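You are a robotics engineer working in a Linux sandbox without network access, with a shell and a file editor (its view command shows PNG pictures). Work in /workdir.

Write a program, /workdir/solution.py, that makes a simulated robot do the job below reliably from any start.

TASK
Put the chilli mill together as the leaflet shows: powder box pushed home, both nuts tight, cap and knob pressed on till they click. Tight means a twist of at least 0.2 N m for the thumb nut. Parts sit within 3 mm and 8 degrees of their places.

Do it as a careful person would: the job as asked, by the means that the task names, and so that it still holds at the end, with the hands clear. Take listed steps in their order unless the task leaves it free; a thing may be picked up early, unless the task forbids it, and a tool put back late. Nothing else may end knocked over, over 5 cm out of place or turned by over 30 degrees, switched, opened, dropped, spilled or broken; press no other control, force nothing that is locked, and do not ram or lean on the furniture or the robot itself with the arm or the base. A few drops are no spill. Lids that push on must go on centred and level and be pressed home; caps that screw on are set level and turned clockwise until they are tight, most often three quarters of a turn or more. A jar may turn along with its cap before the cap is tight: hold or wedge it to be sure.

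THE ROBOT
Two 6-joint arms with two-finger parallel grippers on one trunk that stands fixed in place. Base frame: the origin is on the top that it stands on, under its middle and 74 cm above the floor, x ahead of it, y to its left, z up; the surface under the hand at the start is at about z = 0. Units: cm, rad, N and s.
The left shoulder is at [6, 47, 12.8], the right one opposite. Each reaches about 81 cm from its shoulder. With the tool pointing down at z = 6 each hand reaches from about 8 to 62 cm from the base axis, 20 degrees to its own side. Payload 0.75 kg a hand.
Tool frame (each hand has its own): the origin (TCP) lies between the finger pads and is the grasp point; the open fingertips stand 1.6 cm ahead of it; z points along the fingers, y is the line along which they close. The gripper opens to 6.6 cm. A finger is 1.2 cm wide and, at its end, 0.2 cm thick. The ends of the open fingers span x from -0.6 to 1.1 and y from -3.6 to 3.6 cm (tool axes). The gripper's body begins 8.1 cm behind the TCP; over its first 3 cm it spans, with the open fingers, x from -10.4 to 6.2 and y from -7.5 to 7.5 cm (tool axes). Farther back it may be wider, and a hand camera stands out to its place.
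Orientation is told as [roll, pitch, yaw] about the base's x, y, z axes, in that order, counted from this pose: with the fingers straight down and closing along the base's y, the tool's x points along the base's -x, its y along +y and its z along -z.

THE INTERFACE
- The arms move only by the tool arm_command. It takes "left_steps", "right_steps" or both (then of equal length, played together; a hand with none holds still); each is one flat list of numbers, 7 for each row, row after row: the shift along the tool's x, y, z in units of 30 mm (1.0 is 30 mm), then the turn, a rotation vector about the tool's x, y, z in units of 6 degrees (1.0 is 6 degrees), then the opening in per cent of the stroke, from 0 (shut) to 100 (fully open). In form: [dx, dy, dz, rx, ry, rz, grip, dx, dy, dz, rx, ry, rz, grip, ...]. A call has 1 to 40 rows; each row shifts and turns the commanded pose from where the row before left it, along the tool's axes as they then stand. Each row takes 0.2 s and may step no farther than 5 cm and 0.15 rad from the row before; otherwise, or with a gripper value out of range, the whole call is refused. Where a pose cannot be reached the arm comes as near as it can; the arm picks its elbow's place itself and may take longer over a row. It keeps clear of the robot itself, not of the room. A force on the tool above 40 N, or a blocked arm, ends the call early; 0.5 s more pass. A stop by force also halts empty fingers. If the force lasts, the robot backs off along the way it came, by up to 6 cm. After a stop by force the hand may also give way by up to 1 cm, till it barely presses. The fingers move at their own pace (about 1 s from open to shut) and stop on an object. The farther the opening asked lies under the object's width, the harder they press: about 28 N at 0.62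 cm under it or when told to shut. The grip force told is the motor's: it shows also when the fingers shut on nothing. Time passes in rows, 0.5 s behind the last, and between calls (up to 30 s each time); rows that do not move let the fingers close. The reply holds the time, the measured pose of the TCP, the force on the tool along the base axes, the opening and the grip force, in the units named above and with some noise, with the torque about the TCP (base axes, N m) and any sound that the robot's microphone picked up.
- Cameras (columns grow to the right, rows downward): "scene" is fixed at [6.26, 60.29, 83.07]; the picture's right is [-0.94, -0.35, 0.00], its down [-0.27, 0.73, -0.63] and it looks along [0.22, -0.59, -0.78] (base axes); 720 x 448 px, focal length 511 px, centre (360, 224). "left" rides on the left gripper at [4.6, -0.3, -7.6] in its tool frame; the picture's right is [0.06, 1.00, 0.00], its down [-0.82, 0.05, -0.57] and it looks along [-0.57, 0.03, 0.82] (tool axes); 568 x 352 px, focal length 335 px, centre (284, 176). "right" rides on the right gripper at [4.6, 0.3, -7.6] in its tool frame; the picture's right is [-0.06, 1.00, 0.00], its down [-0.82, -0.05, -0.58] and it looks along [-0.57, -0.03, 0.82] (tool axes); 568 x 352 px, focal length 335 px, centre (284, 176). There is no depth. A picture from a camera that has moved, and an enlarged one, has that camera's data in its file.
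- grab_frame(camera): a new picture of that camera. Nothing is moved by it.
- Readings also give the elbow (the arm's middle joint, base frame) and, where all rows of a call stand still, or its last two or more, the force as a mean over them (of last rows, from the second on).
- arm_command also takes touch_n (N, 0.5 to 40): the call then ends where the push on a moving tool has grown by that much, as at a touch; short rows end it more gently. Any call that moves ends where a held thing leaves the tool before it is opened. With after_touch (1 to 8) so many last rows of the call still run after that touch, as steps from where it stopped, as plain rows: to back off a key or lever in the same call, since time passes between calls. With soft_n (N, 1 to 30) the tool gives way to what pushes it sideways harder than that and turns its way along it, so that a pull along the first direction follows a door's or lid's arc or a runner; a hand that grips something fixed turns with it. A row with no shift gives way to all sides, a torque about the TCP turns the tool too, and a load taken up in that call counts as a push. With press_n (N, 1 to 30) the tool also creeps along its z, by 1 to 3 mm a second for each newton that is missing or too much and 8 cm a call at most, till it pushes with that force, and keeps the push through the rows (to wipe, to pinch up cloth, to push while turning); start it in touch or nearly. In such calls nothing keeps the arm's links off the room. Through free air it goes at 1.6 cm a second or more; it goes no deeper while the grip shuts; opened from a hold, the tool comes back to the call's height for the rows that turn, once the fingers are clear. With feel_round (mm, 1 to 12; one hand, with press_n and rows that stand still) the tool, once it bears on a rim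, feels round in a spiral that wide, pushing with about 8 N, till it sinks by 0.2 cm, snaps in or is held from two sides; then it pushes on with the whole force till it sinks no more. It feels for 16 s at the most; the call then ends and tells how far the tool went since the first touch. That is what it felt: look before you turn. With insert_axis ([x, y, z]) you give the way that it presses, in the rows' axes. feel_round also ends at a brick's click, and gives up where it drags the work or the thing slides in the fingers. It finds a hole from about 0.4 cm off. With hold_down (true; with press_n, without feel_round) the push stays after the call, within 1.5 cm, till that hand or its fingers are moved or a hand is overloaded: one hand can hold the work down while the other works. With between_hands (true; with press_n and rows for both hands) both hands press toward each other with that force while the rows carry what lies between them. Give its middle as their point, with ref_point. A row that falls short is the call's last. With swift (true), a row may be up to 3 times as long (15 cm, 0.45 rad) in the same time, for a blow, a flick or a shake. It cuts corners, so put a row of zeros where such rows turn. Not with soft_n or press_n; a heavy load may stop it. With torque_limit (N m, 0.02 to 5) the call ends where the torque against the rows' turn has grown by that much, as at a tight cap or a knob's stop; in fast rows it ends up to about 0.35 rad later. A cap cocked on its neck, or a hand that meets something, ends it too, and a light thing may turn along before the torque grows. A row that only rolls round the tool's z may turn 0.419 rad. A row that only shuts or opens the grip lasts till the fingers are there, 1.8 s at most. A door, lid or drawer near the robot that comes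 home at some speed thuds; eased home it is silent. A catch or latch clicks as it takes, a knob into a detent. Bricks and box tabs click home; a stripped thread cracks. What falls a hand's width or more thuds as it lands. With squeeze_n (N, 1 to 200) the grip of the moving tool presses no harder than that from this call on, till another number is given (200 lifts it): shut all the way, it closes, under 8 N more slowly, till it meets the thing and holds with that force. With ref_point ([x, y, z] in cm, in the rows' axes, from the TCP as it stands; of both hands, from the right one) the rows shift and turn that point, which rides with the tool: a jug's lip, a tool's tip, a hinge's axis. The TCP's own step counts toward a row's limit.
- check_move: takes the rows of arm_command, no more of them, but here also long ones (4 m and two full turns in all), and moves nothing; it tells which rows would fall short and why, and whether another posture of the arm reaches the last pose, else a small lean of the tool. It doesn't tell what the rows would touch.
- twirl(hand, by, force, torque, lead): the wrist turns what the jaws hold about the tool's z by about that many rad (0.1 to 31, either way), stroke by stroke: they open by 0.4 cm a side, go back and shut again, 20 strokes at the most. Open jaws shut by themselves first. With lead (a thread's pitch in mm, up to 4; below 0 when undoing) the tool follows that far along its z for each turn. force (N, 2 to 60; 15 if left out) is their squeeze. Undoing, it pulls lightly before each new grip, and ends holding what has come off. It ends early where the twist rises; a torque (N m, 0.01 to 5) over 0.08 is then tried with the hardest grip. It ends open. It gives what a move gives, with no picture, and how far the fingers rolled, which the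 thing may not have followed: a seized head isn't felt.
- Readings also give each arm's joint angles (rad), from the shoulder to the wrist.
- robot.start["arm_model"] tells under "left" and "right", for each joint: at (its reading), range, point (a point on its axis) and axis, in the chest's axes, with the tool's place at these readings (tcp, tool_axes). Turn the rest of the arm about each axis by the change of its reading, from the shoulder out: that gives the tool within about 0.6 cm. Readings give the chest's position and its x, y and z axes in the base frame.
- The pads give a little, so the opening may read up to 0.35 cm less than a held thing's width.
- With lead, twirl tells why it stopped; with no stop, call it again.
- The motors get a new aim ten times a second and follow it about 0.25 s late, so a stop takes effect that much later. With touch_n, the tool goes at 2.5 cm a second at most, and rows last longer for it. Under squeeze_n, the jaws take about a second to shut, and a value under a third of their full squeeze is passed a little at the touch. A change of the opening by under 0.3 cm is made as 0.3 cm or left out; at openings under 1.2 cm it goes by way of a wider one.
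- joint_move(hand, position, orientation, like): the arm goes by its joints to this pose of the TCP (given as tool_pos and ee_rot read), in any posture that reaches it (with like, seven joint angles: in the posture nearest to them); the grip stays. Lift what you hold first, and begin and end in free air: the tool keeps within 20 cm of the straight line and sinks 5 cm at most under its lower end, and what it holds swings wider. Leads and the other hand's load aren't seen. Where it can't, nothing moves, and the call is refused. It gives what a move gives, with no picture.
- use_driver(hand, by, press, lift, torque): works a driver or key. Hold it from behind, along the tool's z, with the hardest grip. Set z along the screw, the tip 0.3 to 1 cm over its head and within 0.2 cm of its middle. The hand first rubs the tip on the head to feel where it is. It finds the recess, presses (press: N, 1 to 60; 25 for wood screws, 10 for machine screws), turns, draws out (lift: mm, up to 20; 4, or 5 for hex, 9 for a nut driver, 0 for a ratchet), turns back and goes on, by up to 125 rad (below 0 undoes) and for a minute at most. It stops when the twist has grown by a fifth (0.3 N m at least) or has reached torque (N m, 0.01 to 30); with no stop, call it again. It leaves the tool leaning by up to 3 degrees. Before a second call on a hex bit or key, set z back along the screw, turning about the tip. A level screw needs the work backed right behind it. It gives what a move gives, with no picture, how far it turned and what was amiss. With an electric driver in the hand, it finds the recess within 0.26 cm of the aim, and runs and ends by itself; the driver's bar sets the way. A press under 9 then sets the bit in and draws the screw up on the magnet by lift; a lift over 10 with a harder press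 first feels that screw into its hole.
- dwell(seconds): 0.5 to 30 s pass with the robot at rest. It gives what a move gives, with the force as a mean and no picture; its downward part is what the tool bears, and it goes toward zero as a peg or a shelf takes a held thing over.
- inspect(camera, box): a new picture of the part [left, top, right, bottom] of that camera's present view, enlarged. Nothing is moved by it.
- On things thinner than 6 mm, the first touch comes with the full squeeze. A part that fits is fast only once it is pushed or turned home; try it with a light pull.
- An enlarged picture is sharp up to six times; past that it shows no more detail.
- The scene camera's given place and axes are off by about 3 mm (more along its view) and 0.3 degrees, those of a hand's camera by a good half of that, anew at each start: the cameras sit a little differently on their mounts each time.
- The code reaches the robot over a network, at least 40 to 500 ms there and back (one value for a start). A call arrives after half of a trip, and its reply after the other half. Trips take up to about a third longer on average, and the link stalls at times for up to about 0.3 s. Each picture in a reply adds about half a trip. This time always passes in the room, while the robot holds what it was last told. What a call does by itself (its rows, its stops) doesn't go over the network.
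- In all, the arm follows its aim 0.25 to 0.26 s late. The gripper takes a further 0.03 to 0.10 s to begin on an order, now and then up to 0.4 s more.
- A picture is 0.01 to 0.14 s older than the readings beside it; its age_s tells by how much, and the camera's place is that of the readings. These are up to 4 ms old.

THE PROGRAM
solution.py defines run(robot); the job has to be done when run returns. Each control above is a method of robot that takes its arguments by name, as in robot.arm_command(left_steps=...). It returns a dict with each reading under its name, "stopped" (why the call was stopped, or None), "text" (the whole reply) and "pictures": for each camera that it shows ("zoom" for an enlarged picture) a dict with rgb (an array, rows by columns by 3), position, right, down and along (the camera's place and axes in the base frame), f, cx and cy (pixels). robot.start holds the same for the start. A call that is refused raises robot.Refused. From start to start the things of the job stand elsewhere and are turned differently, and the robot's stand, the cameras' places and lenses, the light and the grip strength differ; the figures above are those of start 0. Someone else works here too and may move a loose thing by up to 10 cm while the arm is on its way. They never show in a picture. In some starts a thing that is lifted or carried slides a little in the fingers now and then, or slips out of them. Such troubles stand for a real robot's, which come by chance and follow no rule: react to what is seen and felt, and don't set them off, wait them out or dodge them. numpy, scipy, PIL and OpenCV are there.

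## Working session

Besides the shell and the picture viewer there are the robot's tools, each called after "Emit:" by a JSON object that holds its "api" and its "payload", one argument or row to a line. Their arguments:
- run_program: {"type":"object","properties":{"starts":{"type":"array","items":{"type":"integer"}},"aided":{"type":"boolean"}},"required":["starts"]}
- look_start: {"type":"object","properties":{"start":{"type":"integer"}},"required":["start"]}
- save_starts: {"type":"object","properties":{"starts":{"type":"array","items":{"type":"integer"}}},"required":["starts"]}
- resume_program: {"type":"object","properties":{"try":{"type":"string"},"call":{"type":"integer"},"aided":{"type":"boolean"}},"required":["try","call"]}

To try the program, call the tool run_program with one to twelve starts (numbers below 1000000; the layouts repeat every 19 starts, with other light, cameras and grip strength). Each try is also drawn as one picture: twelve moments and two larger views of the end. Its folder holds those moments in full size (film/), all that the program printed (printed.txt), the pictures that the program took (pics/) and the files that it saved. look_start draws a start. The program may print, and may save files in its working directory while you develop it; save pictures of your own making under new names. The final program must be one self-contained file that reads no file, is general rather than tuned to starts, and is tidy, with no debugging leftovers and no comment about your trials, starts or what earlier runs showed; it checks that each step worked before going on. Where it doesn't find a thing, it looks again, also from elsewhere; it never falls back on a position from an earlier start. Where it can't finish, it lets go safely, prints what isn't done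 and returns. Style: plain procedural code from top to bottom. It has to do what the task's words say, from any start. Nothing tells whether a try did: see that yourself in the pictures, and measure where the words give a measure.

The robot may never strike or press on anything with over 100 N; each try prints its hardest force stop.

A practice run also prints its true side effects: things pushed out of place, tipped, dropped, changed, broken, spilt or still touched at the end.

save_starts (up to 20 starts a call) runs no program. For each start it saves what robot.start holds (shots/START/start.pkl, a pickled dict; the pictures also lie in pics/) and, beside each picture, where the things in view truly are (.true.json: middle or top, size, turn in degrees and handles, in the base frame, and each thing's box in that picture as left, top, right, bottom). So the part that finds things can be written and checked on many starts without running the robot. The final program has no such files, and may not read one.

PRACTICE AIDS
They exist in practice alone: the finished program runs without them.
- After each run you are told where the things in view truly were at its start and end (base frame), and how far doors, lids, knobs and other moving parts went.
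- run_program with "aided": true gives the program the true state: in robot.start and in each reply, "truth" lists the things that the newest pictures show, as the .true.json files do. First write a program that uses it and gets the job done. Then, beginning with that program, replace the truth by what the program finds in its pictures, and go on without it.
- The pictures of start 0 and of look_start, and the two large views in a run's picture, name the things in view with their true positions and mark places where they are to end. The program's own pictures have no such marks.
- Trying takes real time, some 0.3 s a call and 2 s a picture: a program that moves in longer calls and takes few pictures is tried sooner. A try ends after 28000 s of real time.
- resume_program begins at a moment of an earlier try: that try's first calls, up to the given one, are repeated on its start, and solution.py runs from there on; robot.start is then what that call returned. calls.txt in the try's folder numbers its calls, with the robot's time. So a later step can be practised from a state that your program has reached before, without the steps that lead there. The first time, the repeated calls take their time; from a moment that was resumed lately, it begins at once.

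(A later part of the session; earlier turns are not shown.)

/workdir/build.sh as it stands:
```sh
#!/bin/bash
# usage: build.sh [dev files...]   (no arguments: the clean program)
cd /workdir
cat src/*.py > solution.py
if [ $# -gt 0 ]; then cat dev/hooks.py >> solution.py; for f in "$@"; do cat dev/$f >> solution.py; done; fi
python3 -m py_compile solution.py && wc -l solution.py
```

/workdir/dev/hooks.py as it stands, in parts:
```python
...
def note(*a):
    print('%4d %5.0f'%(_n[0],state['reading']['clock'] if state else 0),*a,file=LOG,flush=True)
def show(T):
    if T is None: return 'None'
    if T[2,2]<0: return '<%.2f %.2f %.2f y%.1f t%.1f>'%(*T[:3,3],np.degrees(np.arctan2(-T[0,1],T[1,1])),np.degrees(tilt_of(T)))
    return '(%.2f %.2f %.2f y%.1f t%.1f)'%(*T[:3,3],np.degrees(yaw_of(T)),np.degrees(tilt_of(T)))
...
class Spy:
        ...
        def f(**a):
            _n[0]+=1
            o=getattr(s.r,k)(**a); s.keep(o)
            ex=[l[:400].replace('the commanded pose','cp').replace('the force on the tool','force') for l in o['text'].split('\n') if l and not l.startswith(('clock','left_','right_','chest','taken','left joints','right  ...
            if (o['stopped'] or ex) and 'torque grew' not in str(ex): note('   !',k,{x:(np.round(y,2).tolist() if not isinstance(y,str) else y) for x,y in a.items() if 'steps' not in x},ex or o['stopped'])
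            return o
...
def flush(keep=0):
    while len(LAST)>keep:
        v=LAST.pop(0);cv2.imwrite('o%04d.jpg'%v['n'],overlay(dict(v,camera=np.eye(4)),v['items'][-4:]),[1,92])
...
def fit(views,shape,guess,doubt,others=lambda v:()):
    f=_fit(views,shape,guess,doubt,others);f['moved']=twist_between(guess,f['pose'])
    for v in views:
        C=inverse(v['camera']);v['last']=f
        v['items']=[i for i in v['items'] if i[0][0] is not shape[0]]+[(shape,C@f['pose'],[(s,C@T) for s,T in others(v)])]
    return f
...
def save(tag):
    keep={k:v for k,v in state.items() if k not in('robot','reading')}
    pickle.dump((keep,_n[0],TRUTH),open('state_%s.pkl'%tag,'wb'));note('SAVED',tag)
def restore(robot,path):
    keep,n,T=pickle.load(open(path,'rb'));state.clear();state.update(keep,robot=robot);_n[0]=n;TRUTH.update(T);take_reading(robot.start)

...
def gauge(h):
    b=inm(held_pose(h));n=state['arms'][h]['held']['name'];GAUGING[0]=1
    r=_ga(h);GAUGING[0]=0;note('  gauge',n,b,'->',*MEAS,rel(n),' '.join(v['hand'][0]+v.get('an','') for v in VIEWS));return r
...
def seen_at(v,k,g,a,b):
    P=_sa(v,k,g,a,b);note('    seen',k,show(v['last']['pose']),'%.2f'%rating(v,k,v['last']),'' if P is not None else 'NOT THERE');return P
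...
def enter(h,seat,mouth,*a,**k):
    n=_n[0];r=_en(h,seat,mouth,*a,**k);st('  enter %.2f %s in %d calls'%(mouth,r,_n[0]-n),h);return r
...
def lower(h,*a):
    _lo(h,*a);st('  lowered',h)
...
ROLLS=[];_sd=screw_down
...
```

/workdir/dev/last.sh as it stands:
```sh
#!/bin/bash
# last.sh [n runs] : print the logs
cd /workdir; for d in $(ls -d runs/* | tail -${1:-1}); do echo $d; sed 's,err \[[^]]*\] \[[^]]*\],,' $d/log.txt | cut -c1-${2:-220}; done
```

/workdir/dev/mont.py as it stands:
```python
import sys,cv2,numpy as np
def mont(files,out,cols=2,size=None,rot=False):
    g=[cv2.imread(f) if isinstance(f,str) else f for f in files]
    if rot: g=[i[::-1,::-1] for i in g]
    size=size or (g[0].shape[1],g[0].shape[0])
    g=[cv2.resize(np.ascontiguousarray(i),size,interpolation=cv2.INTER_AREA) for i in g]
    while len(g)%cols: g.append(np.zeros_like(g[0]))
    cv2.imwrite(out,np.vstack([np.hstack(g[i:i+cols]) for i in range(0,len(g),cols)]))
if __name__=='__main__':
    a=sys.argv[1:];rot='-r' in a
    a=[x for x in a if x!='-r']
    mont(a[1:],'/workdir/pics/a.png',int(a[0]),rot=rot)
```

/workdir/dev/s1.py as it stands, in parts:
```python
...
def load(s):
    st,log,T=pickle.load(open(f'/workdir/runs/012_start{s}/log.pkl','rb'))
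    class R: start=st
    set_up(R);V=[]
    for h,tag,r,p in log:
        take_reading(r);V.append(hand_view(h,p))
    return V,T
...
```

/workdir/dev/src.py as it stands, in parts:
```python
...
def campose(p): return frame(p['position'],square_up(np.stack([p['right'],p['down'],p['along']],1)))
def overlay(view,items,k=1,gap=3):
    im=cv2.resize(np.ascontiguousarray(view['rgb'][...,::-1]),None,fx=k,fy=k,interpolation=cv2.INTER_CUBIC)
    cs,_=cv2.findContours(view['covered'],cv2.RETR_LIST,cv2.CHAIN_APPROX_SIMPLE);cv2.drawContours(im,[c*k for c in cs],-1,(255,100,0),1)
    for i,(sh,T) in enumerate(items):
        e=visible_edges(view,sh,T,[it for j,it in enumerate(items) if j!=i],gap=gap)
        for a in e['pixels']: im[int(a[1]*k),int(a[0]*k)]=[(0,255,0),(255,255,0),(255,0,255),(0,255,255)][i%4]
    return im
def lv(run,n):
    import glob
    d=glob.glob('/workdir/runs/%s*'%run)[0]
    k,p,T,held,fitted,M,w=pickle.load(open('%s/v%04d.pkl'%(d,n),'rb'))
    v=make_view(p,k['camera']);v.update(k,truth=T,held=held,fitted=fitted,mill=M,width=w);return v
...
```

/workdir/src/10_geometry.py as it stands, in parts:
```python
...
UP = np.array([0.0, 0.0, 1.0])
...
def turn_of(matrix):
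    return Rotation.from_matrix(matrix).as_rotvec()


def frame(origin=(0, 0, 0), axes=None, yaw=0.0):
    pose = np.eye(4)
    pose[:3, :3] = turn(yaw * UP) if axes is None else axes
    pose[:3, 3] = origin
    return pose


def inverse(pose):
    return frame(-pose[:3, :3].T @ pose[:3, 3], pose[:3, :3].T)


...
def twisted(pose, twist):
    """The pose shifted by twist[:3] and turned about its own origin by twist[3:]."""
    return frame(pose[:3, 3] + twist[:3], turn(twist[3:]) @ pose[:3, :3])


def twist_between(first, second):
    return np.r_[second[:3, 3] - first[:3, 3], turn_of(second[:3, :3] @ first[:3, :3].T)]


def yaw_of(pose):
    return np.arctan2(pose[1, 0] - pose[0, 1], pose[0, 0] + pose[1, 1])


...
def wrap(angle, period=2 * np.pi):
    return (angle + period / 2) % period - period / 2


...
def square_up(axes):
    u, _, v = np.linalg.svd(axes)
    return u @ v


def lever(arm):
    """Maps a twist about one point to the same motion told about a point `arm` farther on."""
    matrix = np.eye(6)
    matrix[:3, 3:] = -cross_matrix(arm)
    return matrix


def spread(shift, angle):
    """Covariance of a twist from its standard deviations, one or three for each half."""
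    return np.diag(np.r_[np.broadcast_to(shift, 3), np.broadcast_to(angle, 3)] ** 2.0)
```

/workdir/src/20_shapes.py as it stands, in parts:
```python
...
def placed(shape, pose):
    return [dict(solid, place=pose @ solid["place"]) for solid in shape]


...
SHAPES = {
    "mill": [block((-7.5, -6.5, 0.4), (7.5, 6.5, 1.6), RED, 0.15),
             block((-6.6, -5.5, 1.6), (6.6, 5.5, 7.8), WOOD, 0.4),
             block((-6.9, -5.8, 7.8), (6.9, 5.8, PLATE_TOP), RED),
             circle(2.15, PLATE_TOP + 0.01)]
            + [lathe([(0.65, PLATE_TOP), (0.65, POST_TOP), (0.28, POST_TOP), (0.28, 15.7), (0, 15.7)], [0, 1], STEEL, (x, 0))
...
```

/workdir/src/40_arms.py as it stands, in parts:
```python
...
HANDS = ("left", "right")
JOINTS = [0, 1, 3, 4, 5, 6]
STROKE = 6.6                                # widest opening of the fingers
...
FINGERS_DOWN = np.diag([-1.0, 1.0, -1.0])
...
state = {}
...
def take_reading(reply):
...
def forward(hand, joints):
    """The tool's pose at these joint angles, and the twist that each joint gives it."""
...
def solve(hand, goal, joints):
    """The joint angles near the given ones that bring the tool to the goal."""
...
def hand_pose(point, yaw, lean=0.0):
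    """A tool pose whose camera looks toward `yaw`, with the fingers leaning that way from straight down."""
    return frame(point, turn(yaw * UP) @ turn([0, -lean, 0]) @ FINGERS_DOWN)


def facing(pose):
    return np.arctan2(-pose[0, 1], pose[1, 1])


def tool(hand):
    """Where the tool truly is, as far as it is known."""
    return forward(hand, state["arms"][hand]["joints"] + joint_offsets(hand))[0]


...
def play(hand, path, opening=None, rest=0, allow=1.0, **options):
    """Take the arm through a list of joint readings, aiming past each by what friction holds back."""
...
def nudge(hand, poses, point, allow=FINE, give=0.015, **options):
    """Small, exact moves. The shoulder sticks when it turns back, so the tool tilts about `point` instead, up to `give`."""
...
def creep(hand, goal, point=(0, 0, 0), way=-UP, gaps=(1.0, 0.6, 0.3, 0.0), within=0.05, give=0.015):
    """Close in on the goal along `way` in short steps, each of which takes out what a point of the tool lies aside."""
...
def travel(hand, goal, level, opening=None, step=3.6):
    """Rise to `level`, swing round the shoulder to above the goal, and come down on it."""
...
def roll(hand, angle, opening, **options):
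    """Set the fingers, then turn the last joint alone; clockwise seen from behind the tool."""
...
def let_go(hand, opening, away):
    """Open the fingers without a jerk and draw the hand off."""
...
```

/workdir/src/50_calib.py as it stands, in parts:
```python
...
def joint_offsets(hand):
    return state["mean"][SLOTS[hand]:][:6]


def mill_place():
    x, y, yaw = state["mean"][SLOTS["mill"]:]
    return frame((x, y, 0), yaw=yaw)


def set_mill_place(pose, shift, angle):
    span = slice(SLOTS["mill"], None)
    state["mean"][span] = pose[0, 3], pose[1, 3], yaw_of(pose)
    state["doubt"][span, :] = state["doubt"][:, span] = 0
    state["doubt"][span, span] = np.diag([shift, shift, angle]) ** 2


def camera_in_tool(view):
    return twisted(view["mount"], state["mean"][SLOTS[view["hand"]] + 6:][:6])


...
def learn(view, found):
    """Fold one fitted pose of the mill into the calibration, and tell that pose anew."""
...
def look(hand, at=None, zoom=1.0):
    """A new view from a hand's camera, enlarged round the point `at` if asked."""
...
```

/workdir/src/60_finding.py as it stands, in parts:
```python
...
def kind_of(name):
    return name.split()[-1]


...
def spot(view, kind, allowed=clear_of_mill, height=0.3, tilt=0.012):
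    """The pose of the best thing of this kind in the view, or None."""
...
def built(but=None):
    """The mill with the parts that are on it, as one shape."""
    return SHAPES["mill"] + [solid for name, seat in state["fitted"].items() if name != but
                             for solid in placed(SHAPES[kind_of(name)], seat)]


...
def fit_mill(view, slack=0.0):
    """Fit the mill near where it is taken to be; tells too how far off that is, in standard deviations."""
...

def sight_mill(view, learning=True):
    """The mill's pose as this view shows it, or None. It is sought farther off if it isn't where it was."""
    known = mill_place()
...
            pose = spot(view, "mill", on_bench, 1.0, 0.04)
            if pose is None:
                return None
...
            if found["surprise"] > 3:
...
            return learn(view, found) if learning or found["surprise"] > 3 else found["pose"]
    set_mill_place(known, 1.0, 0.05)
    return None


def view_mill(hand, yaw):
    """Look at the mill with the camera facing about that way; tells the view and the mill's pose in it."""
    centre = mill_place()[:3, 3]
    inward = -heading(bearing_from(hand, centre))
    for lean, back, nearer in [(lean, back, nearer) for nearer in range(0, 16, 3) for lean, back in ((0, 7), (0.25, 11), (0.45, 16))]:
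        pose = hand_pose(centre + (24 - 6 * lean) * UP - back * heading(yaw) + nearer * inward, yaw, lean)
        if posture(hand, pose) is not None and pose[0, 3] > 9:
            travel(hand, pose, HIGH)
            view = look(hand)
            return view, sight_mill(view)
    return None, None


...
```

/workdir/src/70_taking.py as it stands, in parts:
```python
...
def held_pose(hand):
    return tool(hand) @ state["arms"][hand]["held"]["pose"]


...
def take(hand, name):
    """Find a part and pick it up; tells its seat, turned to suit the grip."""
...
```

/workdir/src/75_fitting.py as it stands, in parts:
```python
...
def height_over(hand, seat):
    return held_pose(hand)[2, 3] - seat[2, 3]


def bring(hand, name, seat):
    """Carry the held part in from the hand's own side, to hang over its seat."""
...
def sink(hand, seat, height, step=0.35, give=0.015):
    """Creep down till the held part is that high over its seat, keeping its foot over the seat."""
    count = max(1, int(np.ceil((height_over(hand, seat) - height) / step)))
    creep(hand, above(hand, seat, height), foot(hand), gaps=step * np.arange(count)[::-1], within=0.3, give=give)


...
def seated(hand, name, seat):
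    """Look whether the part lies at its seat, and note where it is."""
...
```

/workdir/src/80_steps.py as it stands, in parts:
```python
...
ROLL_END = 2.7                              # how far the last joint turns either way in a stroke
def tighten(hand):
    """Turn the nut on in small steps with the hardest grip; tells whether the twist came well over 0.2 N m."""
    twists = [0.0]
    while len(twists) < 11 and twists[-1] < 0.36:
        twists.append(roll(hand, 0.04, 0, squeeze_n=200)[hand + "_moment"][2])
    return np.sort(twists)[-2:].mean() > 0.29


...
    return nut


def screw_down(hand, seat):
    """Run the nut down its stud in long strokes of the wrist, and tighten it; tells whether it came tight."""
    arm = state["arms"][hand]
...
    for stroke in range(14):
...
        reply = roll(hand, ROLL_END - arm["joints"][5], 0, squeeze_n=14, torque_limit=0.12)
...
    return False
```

View /workdir/pics/a.png

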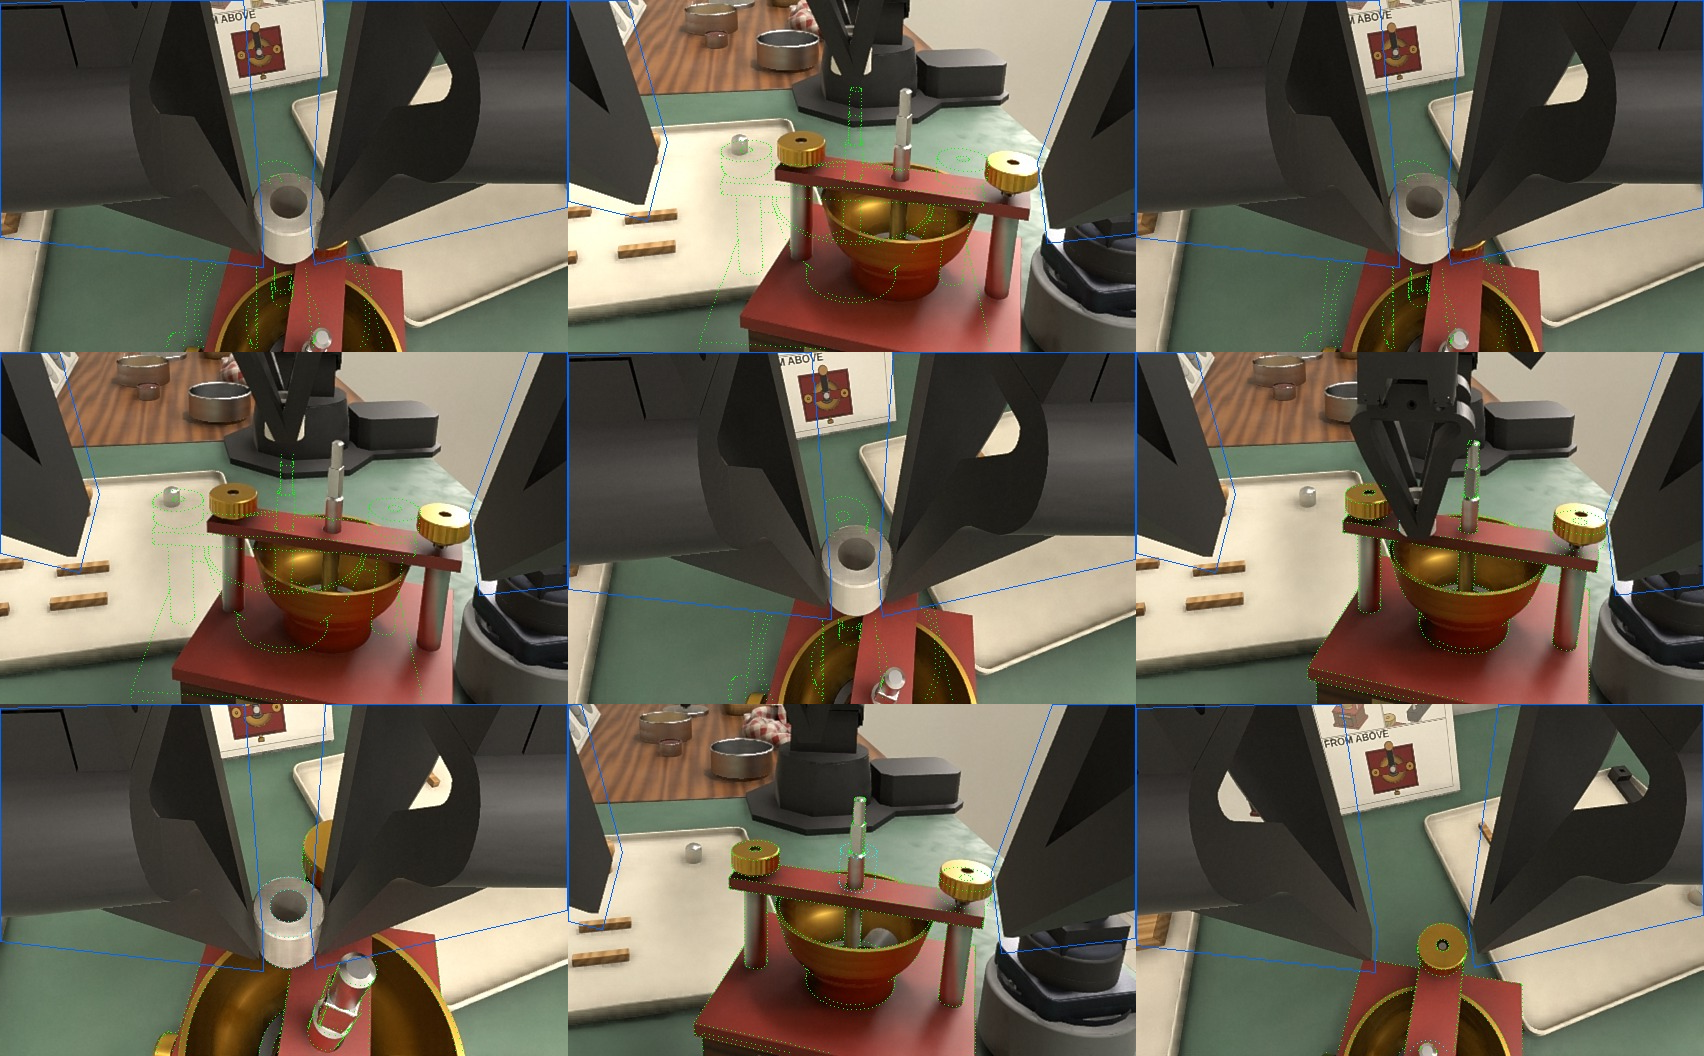

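```bash
cd /workdir; python3 - <<'EOF'
p='src/80_steps.py';s=open(p).read()
i=s.index('def screw_down')
s=s[:i]+'''def centre_on(hand, nut, height):
    """Set the open hand's axis on the nut, by sight; tells where the nut is, or None."""
    nut = seen_at(look(hand), "nut", nut, 0.4, 0.15)
    if nut is not None:
        creep(hand, hand_pose((*nut[:2, 3], height), facing(tool(hand))), gaps=(0.0,), within=0.12, give=0.025)
    return nut


def screw_down(hand, seat):
    """Run the nut down its stud in long strokes of the wrist, and tighten it; tells whether it came tight."""
    arm = state["arms"][hand]
    nut, height = frame(held_pose(hand)[:3, 3]), tool(hand)[2, 3] - height_over(hand, seat) + 0.55
    arm["held"], stiff = None, False
    for stroke in range(14):
        roll(hand, (0 if stiff else -ROLL_END) - arm["joints"][5], 3.9)
        nut = centre_on(hand, nut, height)
        if nut is None or stiff and tighten(hand):
            return nut is not None
        reply = roll(hand, ROLL_END - arm["joints"][5], 0, squeeze_n=14, torque_limit=0.12)
        stiff = "torque" in str(reply["stopped"]) or reply[hand + "_moment"][2] > 0.14 or stroke > 8
    return False


'''
open(p,'w').write(s)
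p='src/60_finding.py';s=open(p).read()
i=s.index('def sight_mill');j=s.index('def view_mill')
s=s[:i]+'''def sight_mill(view, learning=True):
    """The mill's pose as this view shows it, or None. It is sought farther off if it isn't where it was."""
    known = mill_place()
    for slack in (0.4, 1.8, None):
        if slack is None:
            pose = spot(view, "mill", on_bench, 1.0, 0.04)
            if pose is None:
                return None
            set_mill_place(pose @ frame(yaw=np.pi * (abs(wrap(yaw_of(pose) - yaw_of(known))) > np.pi / 2)), 1.0, 0.05)
        found = fit_mill(view, slack or 0.4)
        if found["share"] > 0.5 and found["count"] > 20:
            if found["surprise"] > 3:
                set_mill_place(mill_place(), 0.7 + (slack or 0), 0.1)
            return learn(view, found) if learning or found["surprise"] > 3 else found["pose"]
    set_mill_place(known, 1.0, 0.05)
    return None


'''+s[j:]
open(p,'w').write(s)
EOF
cat > dev/t1.py <<'EOF'
def run(robot):
    robot=Spy(robot);restore(robot,'/workdir/runs/037_start29/state_e.pkl')
    try:
        h='right';name='first nut';seat=state['seat'];A=state['arms'][h]
        note(tighten(h),ROLLS);let_go(h,3.6,6*UP);note(seated(h,name,seat));save('nut1')
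        name='second nut'
        seat=take(h,name);bring(h,name,seat);gauge(h);sink(h,seat,1.8);gauge(h);enter(h,seat,1.15);lower(h,seat,.35)
        state['seat']=seat;note(show(inverse(A['held']['pose'])));save('a')
        screw_down(h,seat);let_go(h,3.6,6*UP);assert seated(h,name,seat);save('nuts')
        name='spacer'
        seat=take(h,name);bring(h,name,seat);assert gauge(h);sink(h,seat,5.6);assert gauge(h)
        enter(h,seat,5.05);enter(h,seat,3.65,.15);enter(h,seat,2.05,.15);lower(h,seat,0);gauge(h)
        let_go(h,3.2,7*UP);note(seated(h,name,seat));save('spacer')
    except Exception: note(traceback.format_exc())
    flush()
EOF
./build.sh t1.py
```

```text
1652 solution.py
```

Emit:
{"api": "resume_program", "payload": {
  "try": "037_start29",
  "call": 403,
  "aided": true
}}

```text
start 29: the program ran to its end; ended at 599 s after 59 calls; force stops 0; side effects: none; picture: runs/039_start29/film.png
truly, at the start (base frame, cm): chilli mill middle [31.2, 9.6, 7.9], turned -27.0 degrees; powder box middle [24.2, 30.3, 2.4], turned -93.0 degrees; burr spindle middle [38.2, 26.9, 7.5], turned -93.0 degrees; ring burr middle [24.1, 42.3, 1.5], turned -93.0 degrees; brass hopper middle [36.5, 40.0, 2.8], turned -93.0 degrees; red bridge bar middle [40.0, -16.0, 1.6], turned -90.0 degrees; white spacer middle [24.0, -24.0, 1.4], turned -90.0 degrees; black crank middle [40.4, -34.4, 1.8], turned 171.0 degrees; thumb nut middle [24.0, -11.0, 1.1], turned -90.0 degrees; thumb nut middle [24.0, -17.5, 1.1], turned -90.0 degrees; domed cap middle [24.0, -30.0, 1.4], turned -90.0 degrees; wooden crank knob middle [33.5, -29.0, 2.2], turned -90.0 degrees; crank tray middle [31.5, -21.0, 0.7], turned -90.0 degrees; leaflet middle [58.6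, 8.0, 13.3], turned -91.0 degrees; burr tray middle [30.8, 37.4, 1.2], turned -93.0 degrees
truly, at the end (base frame, cm): chilli mill middle [18.3, 2.9, 7.9], turned 165.0 degrees; powder box middle [18.8, 5.0, 3.5], turned 164.0 degrees; burr spindle middle [18.2, 2.9, 12.8], turned -107.0 degrees; ring burr middle [18.2, 3.0, 8.8], turned 118.0 degrees; brass hopper middle [18.3, 3.0, 10.9], turned 118.0 degrees; red bridge bar middle [18.3, 2.8, 14.2], turned 165.0 degrees; black crank middle [40.4, -34.4, 1.8], turned 171.0 degrees; thumb nut middle [12.9, 4.4, 15.8], turned 66.0 degrees; thumb nut middle [23.7, 1.4, 15.2], turned -158.0 degrees; domed cap middle [24.0, -30.0, 1.4], turned -90.0 degrees; wooden crank knob middle [33.5, -29.0, 2.2], turned -90.0 degrees; burr tray middle [30.8, 37.4, 1.2], turned -93.0 degrees; crank tray middle [31.5, -21.0, 0.7], turned -90.0 degrees; leaflet middle [58.6, 8.0, 13.3], turned -91.0 degrees
```

```bash
cd /workdir; dev/last.sh 1 250
```

```text
runs/039_start29
 407   536 True ['0.04:0.10', '0.04:0.20', '0.04:0.27', '0.04:0.36']
 411   541   mill l 0.68 309 s2.1 [ 0.   -0.19 -0.01] (18.42 2.75 -0.01 y165.5 t0.1) ([18.5, 2.7, 7.9], 166.0)
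 412   541   meas first nut (-5.60 0.00 14.55 y135.0 t0.0) -> 0.80/72 (-5.59 -0.04 14.54 y135.0 t0.3) REL [-8.65 11.96] y104 t0 z[0.4, 1.8] [-5.58  0.05] y38 t0 z[14.5, 15.9] l0.66/300 r0.68/162
 412   541 True
 412   541 SAVED nut1
 414   545   grip second nut (24.19 -10.85 0.37 y-0.0 t0.0) [([24.0, -11.0, 1.1], -90.0, 0), ([23.9, 1.3, 15.2], -156.0, 0)] <24.19 -10.84 2.27 y-22.5 t0.0> <5.60 0.00 16.45 y-0.0 t0.0> crowd 0.1
 416   549     seen nut (24.04 -10.77 0.22 y0.0 t0.1) 2.51 
 418   550     seen nut (24.01 -10.74 0.28 y0.0 t0.1) 2.45 
 430   561   grasp second nut True 2.46
 435   570   gauge second nut (5.25 -0.12 17.04 y22.5 t0.5) -> 0.80/38 (5.29 -0.12 17.22 y22.5 t0.4) 0.95/46 (5.32 -0.12 17.21 y22.5 t2.2) REL [ 5.26 -0.03] y-68 t0 z[17.2, 18.6] [-5.58  0.05] y38 t0 z[14.5, 15.9] l0.70/332 r0.89/90
 441   575   gauge second nut (5.65 0.00 16.10 y22.6 t1.0) -> 0.95/45 (5.38 -0.12 16.07 y22.6 t1.1) 0.95/45 (5.38 -0.11 16.08 y22.6 t1.3) REL [ 5.29 -0.12] y-68 t2 z[15.9, 17.5] [-5.58  0.05] y38 t0 z[14.5, 15.9] l0.69/323 r0.88/88
 444   579   enter 1.15 True in 3 calls (5.82 0.09 15.18 y22.7 t1.4) [-1.1, 6.0, 7.9] 2.44
 446   581   lowered (5.82 0.09 15.17 y22.7 t1.2) [-0.9, -1.9, 6.5] 2.44
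 446   581 <-0.01 -0.02 1.71 y-22.5 t2.3>
 446   581 SAVED a
 448   583     seen nut (12.93 4.28 15.21 y0.0 t0.2) 2.54 
 452   589     seen nut (13.02 4.40 15.16 y0.0 t0.3) 2.50 
 457   594   screw True 5.40:-0.09S z16.3 0.04:0.31 0.04:0.36
 461   598   mill l 0.63 298 s4.4 [-0.15  0.26  0.1 ] (18.26 3.15 0.07 y164.2 t0.1) ([18.3, 2.9, 7.9], 165.0)
 462   598   meas second nut (5.60 0.00 14.55 y22.5 t0.0) -> 0.75/74 (5.56 -0.06 15.22 y22.5 t0.4) REL [ 5.6  -0.05] y-99 t0 z[15.1, 16.5] [-5.6   0.05] y37 t0 z[14.5, 15.9] l0.63/299 r0.65/194
 462   598 Traceback (most recent call last):
  File "solution.py", line 1646, in run
    screw_down(h,seat);let_go(h,3.6,6*UP);assert seated(h,name,seat);save('nuts')
                                                 ~~~~~~^^^^^^^^^^^^^
AssertionError
```

```bash
cd /workdir; cat > dev/t2.py <<'EOF'
def run(robot):
    robot=Spy(robot);restore(robot,'/workdir/runs/039_start29/state_nut1.pkl')
    try:
        h='right';A=state['arms'][h]
        travel(h,mill_place()@hand_pose((7,0,22),np.pi),23,opening=STROKE);log=[]
        for j in range(6):
            q0=A['joints'].copy();out=[]
            for d in (-25,0,25,19,13,7,0,-25,-19,-13,-7,0):
                q=A['joints'].copy();q[j]=q0[j]+d/1000*(1 if j<3 else 1.5);play(h,[q],rest=1)
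                v=look(h);f=fit([v],built(),mill_place(),spread(.4,.02),in_the_way)
                C=mill_place()@inverse(f['pose'])@v['camera'];T=C@inverse(camera_in_tool(v))
                qt=solve(h,T,A['joints'])-joint_offsets(h)
                log.append((j,A['joints'].copy(),C,T,v['tool'],f['doubt']))
                P,M=forward(h,A['joints']+joint_offsets(h));L=lever(mill_place()[:3,3]-P[:3,3]);m=L@M[:,j];e=-twist_between(mill_place(),f['pose']);W=np.linalg.inv(f['doubt']+spread(.01,.001))
                out.append('%d:%.1f'%((A['joints'][j]-q0[j])*1000,1000*(m@W@e)/(m@W@m)))
            note('J%d'%(j+1),' '.join(out))
        pickle.dump(log,open('play.pkl','wb'))
    except Exception: note(traceback.format_exc())
    flush()
EOF
./build.sh t2.py
```

```text
1656 solution.py
```

Emit:
{"api": "resume_program", "payload": {
  "try": "039_start29",
  "call": 412
}}

```text
start 29: the program ran to its end; ended at 655 s after 145 calls; force stops 0; side effects: none; picture: runs/040_start29/film.png
truly, at the start (base frame, cm): chilli mill middle [31.2, 9.6, 7.9], turned -27.0 degrees; powder box middle [24.2, 30.3, 2.4], turned -93.0 degrees; burr spindle middle [38.2, 26.9, 7.5], turned -93.0 degrees; ring burr middle [24.1, 42.3, 1.5], turned -93.0 degrees; brass hopper middle [36.5, 40.0, 2.8], turned -93.0 degrees; red bridge bar middle [40.0, -16.0, 1.6], turned -90.0 degrees; white spacer middle [24.0, -24.0, 1.4], turned -90.0 degrees; black crank middle [40.4, -34.4, 1.8], turned 171.0 degrees; thumb nut middle [24.0, -11.0, 1.1], turned -90.0 degrees; thumb nut middle [24.0, -17.5, 1.1], turned -90.0 degrees; domed cap middle [24.0, -30.0, 1.4], turned -90.0 degrees; wooden crank knob middle [33.5, -29.0, 2.2], turned -90.0 degrees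; crank tray middle [31.5, -21.0, 0.7], turned -90.0 degrees; leaflet middle [58.6, 8.0, 13.3], turned -91.0 degrees; burr tray middle [30.8, 37.4, 1.2], turned -93.0 degrees
truly, at the end (base frame, cm): chilli mill middle [18.5, 2.7, 7.9], turned 166.0 degrees; powder box middle [19.0, 4.7, 3.5], turned 166.0 degrees; burr spindle middle [18.5, 2.7, 12.8], turned -104.0 degrees; ring burr middle [18.5, 2.7, 8.8], turned 121.0 degrees; brass hopper middle [18.5, 2.6, 10.9], turned 120.0 degrees; red bridge bar middle [18.5, 2.6, 14.2], turned 166.0 degrees; white spacer middle [24.0, -24.0, 1.4], turned -90.0 degrees; black crank middle [40.4, -34.4, 1.8], turned 170.0 degrees; thumb nut middle [24.0, -11.0, 1.1], turned -90.0 degrees; thumb nut middle [23.9, 1.3, 15.2], turned -156.0 degrees; wooden crank knob middle [33.5, -29.0, 2.2], turned -90.0 degrees; burr tray middle [30.8, 37.4, 1.2], turned -93.0 degrees; crank tray middle [31.5, -21.0, 0.7], turned -90.0 degrees; leaflet middle [58.6, 8.0, 13.3], turned -91.0 degrees
```

```bash
cd /workdir; dev/last.sh 1 250
```

```text
runs/040_start29
 437   563 J1 -24:1.3 -1:1.7 27:1.3 22:2.1 10:2.1 4:1.6 -2:1.7 -30:1.5 -20:1.2 -13:1.8 -5:1.4 0:1.5
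 461   581 J2 -11:2.5 -7:2.1 19:1.6 20:1.6 12:1.8 3:2.7 2:2.0 -39:1.7 -34:1.9 -14:1.3 1:1.7 2:1.4
 485   600 J3 -20:-0.9 -3:-0.2 27:-0.9 14:-0.3 -8:-0.7 30:-0.6 -18:-0.1 -39:-0.3 -27:-1.2 -5:-0.9 -9:-0.9 23:-0.3
 509   618 J4 -39:2.3 -1:2.8 40:2.8 24:2.3 22:2.7 5:2.7 -2:2.9 -39:2.8 -28:2.9 -20:2.4 -13:2.6 2:3.1
 533   637 J5 -49:-2.3 0:-2.9 47:-2.9 22:-2.9 14:-3.0 -5:-2.7 -4:-2.8 -39:-3.1 -26:-2.6 -14:-2.7 -16:-2.4 0:-2.7
 557   655 J6 -37:-13.0 -6:-14.5 38:-14.3 32:-13.2 18:-14.4 11:-13.5 -6:-14.6 -41:-14.3 -24:-12.9 -16:-12.7 -7:-15.9 -3:-14.5
```

```bash
cd /workdir/dev; cat > a5.py <<'EOF'
from src import *
from PIL import Image
ims=[]
for run,ns in (('039',(433,435,441)),('038',(432,437)),('033',(358,364,368))):
  for n in ns:
    v=lv(run,n);P=v['tool']@v['held']['pose']
    f=fit([v],SHAPES['nut'],P,spread(.3,.04));Q=inverse(v['tool'])@f['pose']
    B=SHAPES['mill']+[s for k,p in v['fitted'].items() for s in placed(SHAPES[kind_of(k)],p)]
    g=fit([v],B,v['mill'],spread(.4,.012),lambda _:[(SHAPES['nut'],f['pose'])])
    print(run,n,'nut in tool',Q[:3,3],Q[:3,2]*57,'mill miss',twist_between(v['mill'],g['pose'])*[1,1,1,57,57,57],'tool',(inverse(v['mill'])@v['tool'])[:3,3],(inverse(g['pose'])@v['tool'])[:3,3])
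    ims.append(overlay(v,[(SHAPES['nut'],f['pose']),(B,g['pose'])])[::-1,::-1])
cv2.imwrite('../pics/a.png',np.vstack([np.hstack(ims[0:3]),np.hstack(ims[3:6])]))
EOF
python3 a5.py
```

```text
039 433 nut in tool [-0.03  0.05  1.75] [  1.94   0.08 -56.97] mill miss [ 0.11  0.    0.06  0.54 -0.31 -0.71] tool [ 5.25 -0.08 18.98] [ 5.3  -0.19 18.94]
039 435 nut in tool [-0.04  0.01  1.71] [  2.01  -0.   -56.96] mill miss [ 0.07  0.07  0.03  0.39 -0.17 -0.48] tool [ 5.26 -0.16 18.95] [ 5.29 -0.17 18.92]
039 441 nut in tool [-0.04  0.02  1.71] [  2.28  -0.17 -56.95] mill miss [ 0.09  0.07  0.    0.46 -0.23 -0.44] tool [ 5.39 -0.17 17.78] [ 5.42 -0.19 17.79]
038 432 nut in tool [-0.14 -0.01  1.69] [  2.26   0.22 -56.95] mill miss [ 0.06  0.08  0.03  0.42 -0.16 -0.49] tool [ 5.4  -0.27 19.11] [ 5.42 -0.27 19.08]
038 437 nut in tool [-0.14 -0.01  1.69] [  2.92   0.01 -56.93] mill miss [ 0.07  0.14  0.02  0.47 -0.18 -0.38] tool [ 5.22 -0.29 18.11] [ 5.24 -0.26 18.09]
033 358 nut in tool [-0.02  0.04  1.8 ] [  1.26   0.5  -56.98] mill miss [ 0.03  0.07 -0.05  0.21 -0.19  0.  ] tool [-5.6  -0.16 19.18] [-5.63 -0.17 19.22]
033 364 nut in tool [-0.04  0.04  1.83] [  1.55   0.22 -56.98] mill miss [ 0.03  0.06 -0.05  0.24 -0.16 -0.03] tool [-5.58  0.06 17.77] [-5.59  0.04 17.81]
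033 368 nut in tool [-0.09  0.04  1.83] [  3.06   0.52 -56.92] mill miss [-0.    0.07 -0.01  0.36 -0.02  0.06] tool [-5.58  0.07 17.15] [-5.58  0.04 17.17]
```

View /workdir/pics/a.png

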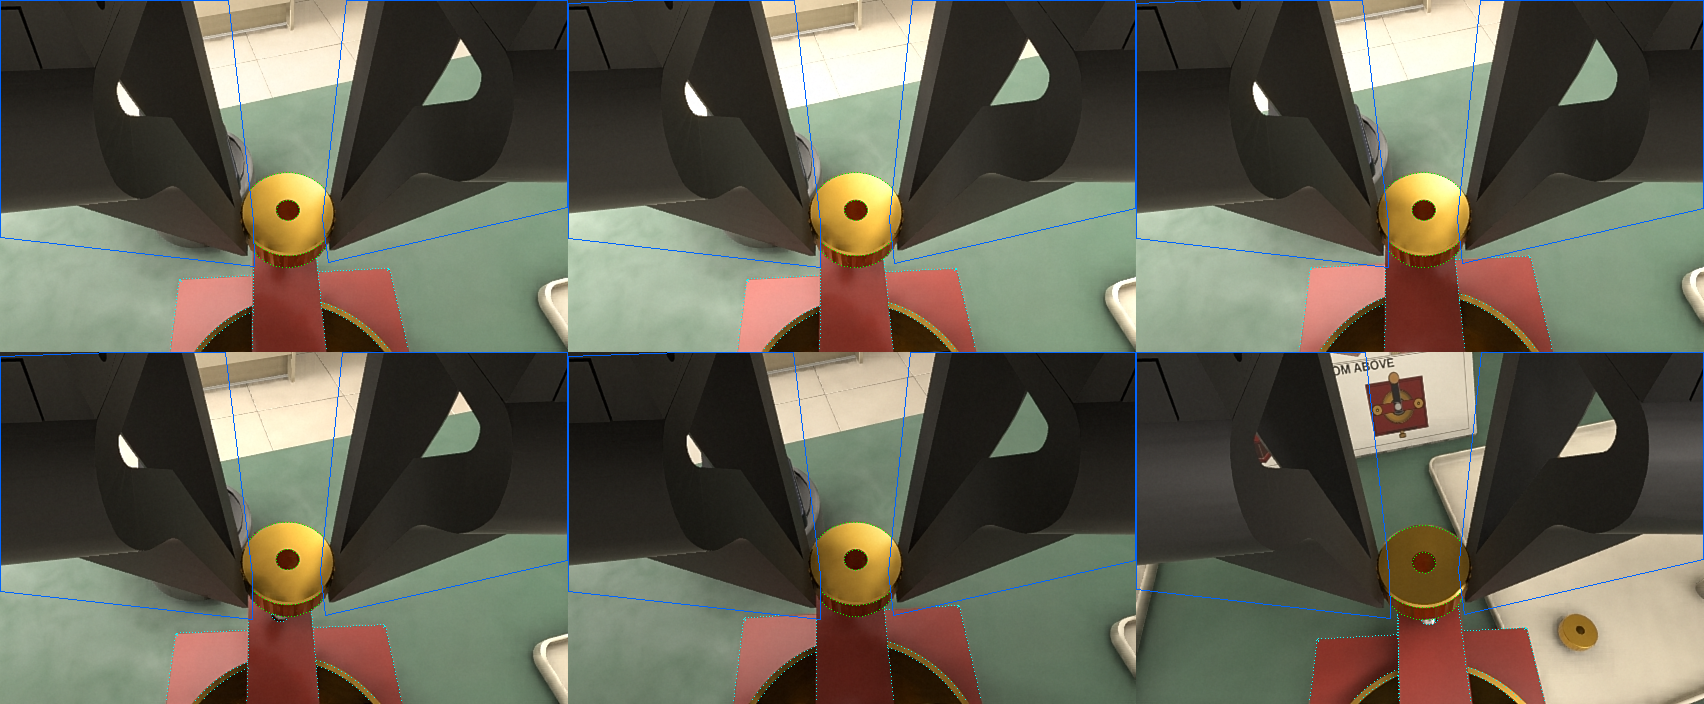

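```bash
cd /workdir; cat > dev/t2.py <<'EOF'
def run(robot):
    robot=Spy(robot);restore(robot,'/workdir/runs/039_start29/state_nut1.pkl')
    try:
        h='right';A=state['arms'][h]
        for yaw,x in ((0,5.6),(np.pi,-5.6)):
          G=mill_place()@hand_pose((x,0,19),yaw);travel(h,G,23,opening=STROKE)
          def pos(): return '%.2f/%.2f/%.2f'%tuple((inverse(G)@tool(h))[:3,3])
          for d in ([.3,0,0,0,0,0],[-.3,0,0,0,0,0],[0,0,-.3,0,.04,0],[0,0,-.3,0,0,0],[.1,0,-.3,0,0,0]):
            P=twisted(tool(h),np.r_[mill_place()[:3,:3]@d[:3],mill_place()[:3,:3]@d[3:]]);nudge(h,[P],np.zeros(3));out=['want %.2f/%.2f/%.2f'%tuple((inverse(G)@P)[:3,3]),pos()]
            raw=state['reading'][h+'_joint angles']
            for k in range(3): take_reading(robot.dwell(seconds=.5));out.append(pos())
            look(h);out.append('pic '+pos());note(*out)
    except Exception: note(traceback.format_exc())
    flush()
EOF
./build.sh t2.py
```

```text
1651 solution.py
```

Emit:
{"api": "resume_program", "payload": {
  "try": "039_start29",
  "call": 412
}}

```text
start 29: the program ran to its end; ended at 592 s after 52 calls; force stops 0; side effects: none; picture: runs/041_start29/film.png
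truly, at the start (base frame, cm): chilli mill middle [31.2, 9.6, 7.9], turned -27.0 degrees; powder box middle [24.2, 30.3, 2.4], turned -93.0 degrees; burr spindle middle [38.2, 26.9, 7.5], turned -93.0 degrees; ring burr middle [24.1, 42.3, 1.5], turned -93.0 degrees; brass hopper middle [36.5, 40.0, 2.8], turned -93.0 degrees; red bridge bar middle [40.0, -16.0, 1.6], turned -90.0 degrees; white spacer middle [24.0, -24.0, 1.4], turned -90.0 degrees; black crank middle [40.4, -34.4, 1.8], turned 171.0 degrees; thumb nut middle [24.0, -11.0, 1.1], turned -90.0 degrees; thumb nut middle [24.0, -17.5, 1.1], turned -90.0 degrees; domed cap middle [24.0, -30.0, 1.4], turned -90.0 degrees; wooden crank knob middle [33.5, -29.0, 2.2], turned -90.0 degrees; crank tray middle [31.5, -21.0, 0.7], turned -90.0 degrees; leaflet middle [58.6, 8.0, 13.3], turned -91.0 degrees; burr tray middle [30.8, 37.4, 1.2], turned -93.0 degrees
truly, at the end (base frame, cm): chilli mill middle [18.5, 2.7, 7.9], turned 166.0 degrees; powder box middle [19.0, 4.7, 3.5], turned 166.0 degrees; burr spindle middle [18.5, 2.7, 12.8], turned -104.0 degrees; ring burr middle [18.5, 2.7, 8.8], turned 121.0 degrees; brass hopper middle [18.5, 2.6, 10.9], turned 120.0 degrees; red bridge bar middle [18.5, 2.6, 14.2], turned 166.0 degrees; white spacer middle [24.0, -24.0, 1.4], turned -90.0 degrees; black crank middle [40.4, -34.4, 1.8], turned 170.0 degrees; thumb nut middle [24.0, -11.0, 1.1], turned -90.0 degrees; thumb nut middle [23.9, 1.3, 15.2], turned -156.0 degrees; domed cap middle [24.0, -30.0, 1.4], turned -90.0 degrees; wooden crank knob middle [33.5, -29.0, 2.2], turned -90.0 degrees; crank tray middle [31.5, -21.0, 0.7], turned -90.0 degrees; burr tray middle [30.8, 37.4, 1.2], turned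 -93.0 degrees; leaflet middle [58.6, 8.0, 13.3], turned -91.0 degrees
```

```bash
cd /workdir; dev/last.sh 1 250
```

```text
runs/041_start29
 418   550 want -0.17/-0.13/0.30 -0.11/-0.09/0.38 -0.13/-0.09/0.35 -0.13/-0.09/0.33 -0.14/-0.07/0.29 pic 0.09/-0.23/0.29
 423   554 want 0.39/-0.23/0.29 0.05/-0.11/0.28 0.09/-0.11/0.32 0.10/-0.10/0.31 0.11/-0.09/0.29 pic 0.38/-0.23/0.31
 428   558 want 0.38/-0.23/0.61 0.12/-0.09/0.67 0.08/-0.03/0.70 0.06/-0.04/0.67 0.05/-0.03/0.66 pic 0.30/-0.17/0.65
 433   562 want 0.30/-0.17/0.95 0.06/-0.04/1.01 0.06/-0.04/1.00 0.05/-0.03/0.98 0.05/-0.02/0.97 pic 0.31/-0.15/0.98
 438   566 want 0.21/-0.15/1.28 -0.07/-0.01/0.95 -0.13/0.01/0.95 -0.13/0.01/0.92 -0.14/0.01/0.90 pic 0.11/-0.17/0.86
 444   576 want 0.70/-0.41/-0.97 0.57/-0.37/-0.97 0.58/-0.37/-0.99 0.59/-0.38/-1.00 0.60/-0.39/-1.02 pic 0.60/-0.41/-1.04
 449   580 want 0.30/-0.41/-1.04 0.45/-0.44/-1.05 0.40/-0.45/-1.07 0.40/-0.45/-1.09 0.39/-0.46/-1.12 pic 0.37/-0.44/-1.12
 454   584 want 0.37/-0.44/-0.82 0.37/-0.39/-0.87 0.36/-0.40/-0.87 0.37/-0.41/-0.88 0.38/-0.42/-0.90 pic 0.38/-0.38/-0.89
 459   588 want 0.38/-0.38/-0.59 0.39/-0.31/-0.74 0.40/-0.32/-0.74 0.41/-0.33/-0.75 0.41/-0.33/-0.76 pic 0.44/-0.33/-0.74
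 464   592 want 0.54/-0.33/-0.44 0.48/-0.42/-0.14 0.53/-0.42/-0.17 0.53/-0.40/-0.20 0.53/-0.40/-0.22 pic 0.56/-0.38/-0.19
```

```bash
cd /workdir; cat > dev/t2.py <<'EOF'
def run(robot):
    robot=Spy(robot);restore(robot,'/workdir/runs/039_start29/state_nut1.pkl')
    try:
        h='right';A=state['arms'][h];np.set_printoptions(precision=3)
        note('mount',A['whole view']['mount'][:3,3],turn_of(A['whole view']['mount'][:3,:3]))
        for G in [mill_place()@hand_pose((x,0,22),yaw) for x,yaw in ((5.6,0),(5.6,1.5),(5.6,3.1),(-5.6,3.1),(-5.6,0))]+[hand_pose((30,-25,15),y) for y in (0,2,-.5)]:
            travel(h,G,23,opening=STROKE);r=take_reading(robot.dwell(seconds=1.));o=robot.grab_frame(camera=h);p=o['pictures'][h]
            T=frame(r[h+'_tool_pos'],Rotation.from_euler("xyz", r[h + "_ee_rot"]).as_matrix() @ FINGERS_DOWN)
            C=frame(p["position"], square_up(np.stack([p[key] for key in ("right", "down", "along")], 1)));M=inverse(T)@C
            note(M[:3,3],turn_of(M[:3,:3]),'J',A['joints'],'raw-',np.array(r[h+'_joint angles'])[JOINTS]-A['joints'],'fk',twist_between(T,forward(h,A['joints'])[0])[:3])
        note(list(o.keys()),list(p.keys()),o['text'][:300])
    except Exception: note(traceback.format_exc())
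    flush()
EOF
./build.sh t2.py
```

```text
1650 solution.py
```

Emit:
{"api": "resume_program", "payload": {
  "try": "039_start29",
  "call": 412
}}

```text
start 29: the program ran to its end; ended at 547 s after 3 calls; force stops 0; side effects: none; picture: runs/042_start29/film.png
truly, at the start (base frame, cm): chilli mill middle [31.2, 9.6, 7.9], turned -27.0 degrees; powder box middle [24.2, 30.3, 2.4], turned -93.0 degrees; burr spindle middle [38.2, 26.9, 7.5], turned -93.0 degrees; ring burr middle [24.1, 42.3, 1.5], turned -93.0 degrees; brass hopper middle [36.5, 40.0, 2.8], turned -93.0 degrees; red bridge bar middle [40.0, -16.0, 1.6], turned -90.0 degrees; white spacer middle [24.0, -24.0, 1.4], turned -90.0 degrees; black crank middle [40.4, -34.4, 1.8], turned 171.0 degrees; thumb nut middle [24.0, -11.0, 1.1], turned -90.0 degrees; thumb nut middle [24.0, -17.5, 1.1], turned -90.0 degrees; domed cap middle [24.0, -30.0, 1.4], turned -90.0 degrees; wooden crank knob middle [33.5, -29.0, 2.2], turned -90.0 degrees; crank tray middle [31.5, -21.0, 0.7], turned -90.0 degrees; leaflet middle [58.6, 8.0, 13.3], turned -91.0 degrees; burr tray middle [30.8, 37.4, 1.2], turned -93.0 degrees
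truly, at the end (base frame, cm): chilli mill middle [18.5, 2.7, 7.9], turned 166.0 degrees; powder box middle [19.0, 4.7, 3.5], turned 166.0 degrees; burr spindle middle [18.5, 2.7, 12.8], turned -104.0 degrees; ring burr middle [18.5, 2.7, 8.8], turned 121.0 degrees; brass hopper middle [18.5, 2.6, 10.9], turned 120.0 degrees; red bridge bar middle [18.5, 2.6, 14.2], turned 166.0 degrees; black crank middle [40.4, -34.4, 1.8], turned 170.0 degrees; thumb nut middle [23.9, 1.3, 15.2], turned -156.0 degrees; burr tray middle [30.8, 37.4, 1.2], turned -93.0 degrees; crank tray middle [31.5, -21.0, 0.7], turned -90.0 degrees; leaflet middle [58.6, 8.0, 13.3], turned -91.0 degrees
```

```bash
cd /workdir; dev/last.sh 1 350
```

```text
runs/042_start29
 412   542 mount [ 4.523  0.349 -7.673] [-0.47  -0.498  1.573]
 415   547 [ 4.737  0.197 -7.675] [-0.47  -0.496  1.574] J [ 1.446  0.664  0.599 -0.039  1.859 -1.428] raw- [ 0.001  0.001 -0.004 -0.001  0.002  0.   ] fk [-0. -0. -0.]
 415   547 Traceback (most recent call last):
  File "solution.py", line 1644, in run
    travel(h,G,23,opening=STROKE);r=take_reading(robot.dwell(seconds=1.));o=robot.grab_frame(camera=h);p=o['pictures'][h]
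    ~~~~~~^^^^^^^^^^^^^^^^^^^^^^^
  File "solution.py", line 737, in travel
    raise Trouble("the %s arm cannot reach where it has to go" % hand)
<run_path>.Trouble: the right arm cannot reach where it has to go
```

```bash
cd /workdir; sed -i 's/((5.6,0),(5.6,1.5),(5.6,3.1),(-5.6,3.1),(-5.6,0))/((5.6,0),(5.6,-1.5),(5.6,3.1),(-5.6,3.1),(-5.6,0))/; s/            travel(h,G,23,opening=STROKE);r=/            if posture(h,G) is None: continue\n            travel(h,G,23,opening=STROKE);r=/' dev/t2.py; ./build.sh t2.py; cd dev; cat > a5.py <<'EOF'
from src import *
np.set_printoptions(precision=3)
for s in (0,1,2,10):
  r=pickle.load(open('/workdir/shots/%d/start.pkl'%s,'rb'))
  for h in HANDS:
    p=r['pictures'][h];T=frame(r[h+'_tool_pos'],Rotation.from_euler("xyz", r[h + "_ee_rot"]).as_matrix() @ FINGERS_DOWN);M=inverse(T)@campose(p);print(s,h,M[:3,3],turn_of(M[:3,:3]),r[h+'_joint angles'][-1])
EOF
python3 a5.py
```

```text
1651 solution.py
0 left [ 4.633 -0.264 -7.621] [-0.49  -0.461  1.461] 0.909
0 right [ 4.573  0.24  -7.631] [-0.47  -0.497  1.575] 0.869
1 left [ 4.608 -0.236 -7.582] [-0.49  -0.462  1.459] 0.939
1 right [ 4.538  0.35  -7.643] [-0.47  -0.498  1.575] 0.876
2 left [ 4.665 -0.247 -7.591] [-0.489 -0.462  1.459] 0.96
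2 right [ 4.626  0.386 -7.635] [-0.466 -0.498  1.574] 0.471
10 left [ 4.633 -0.231 -7.6  ] [-0.491 -0.462  1.46 ] 0.86
10 right [ 4.588  0.408 -7.673] [-0.47  -0.497  1.573] 1.07
```

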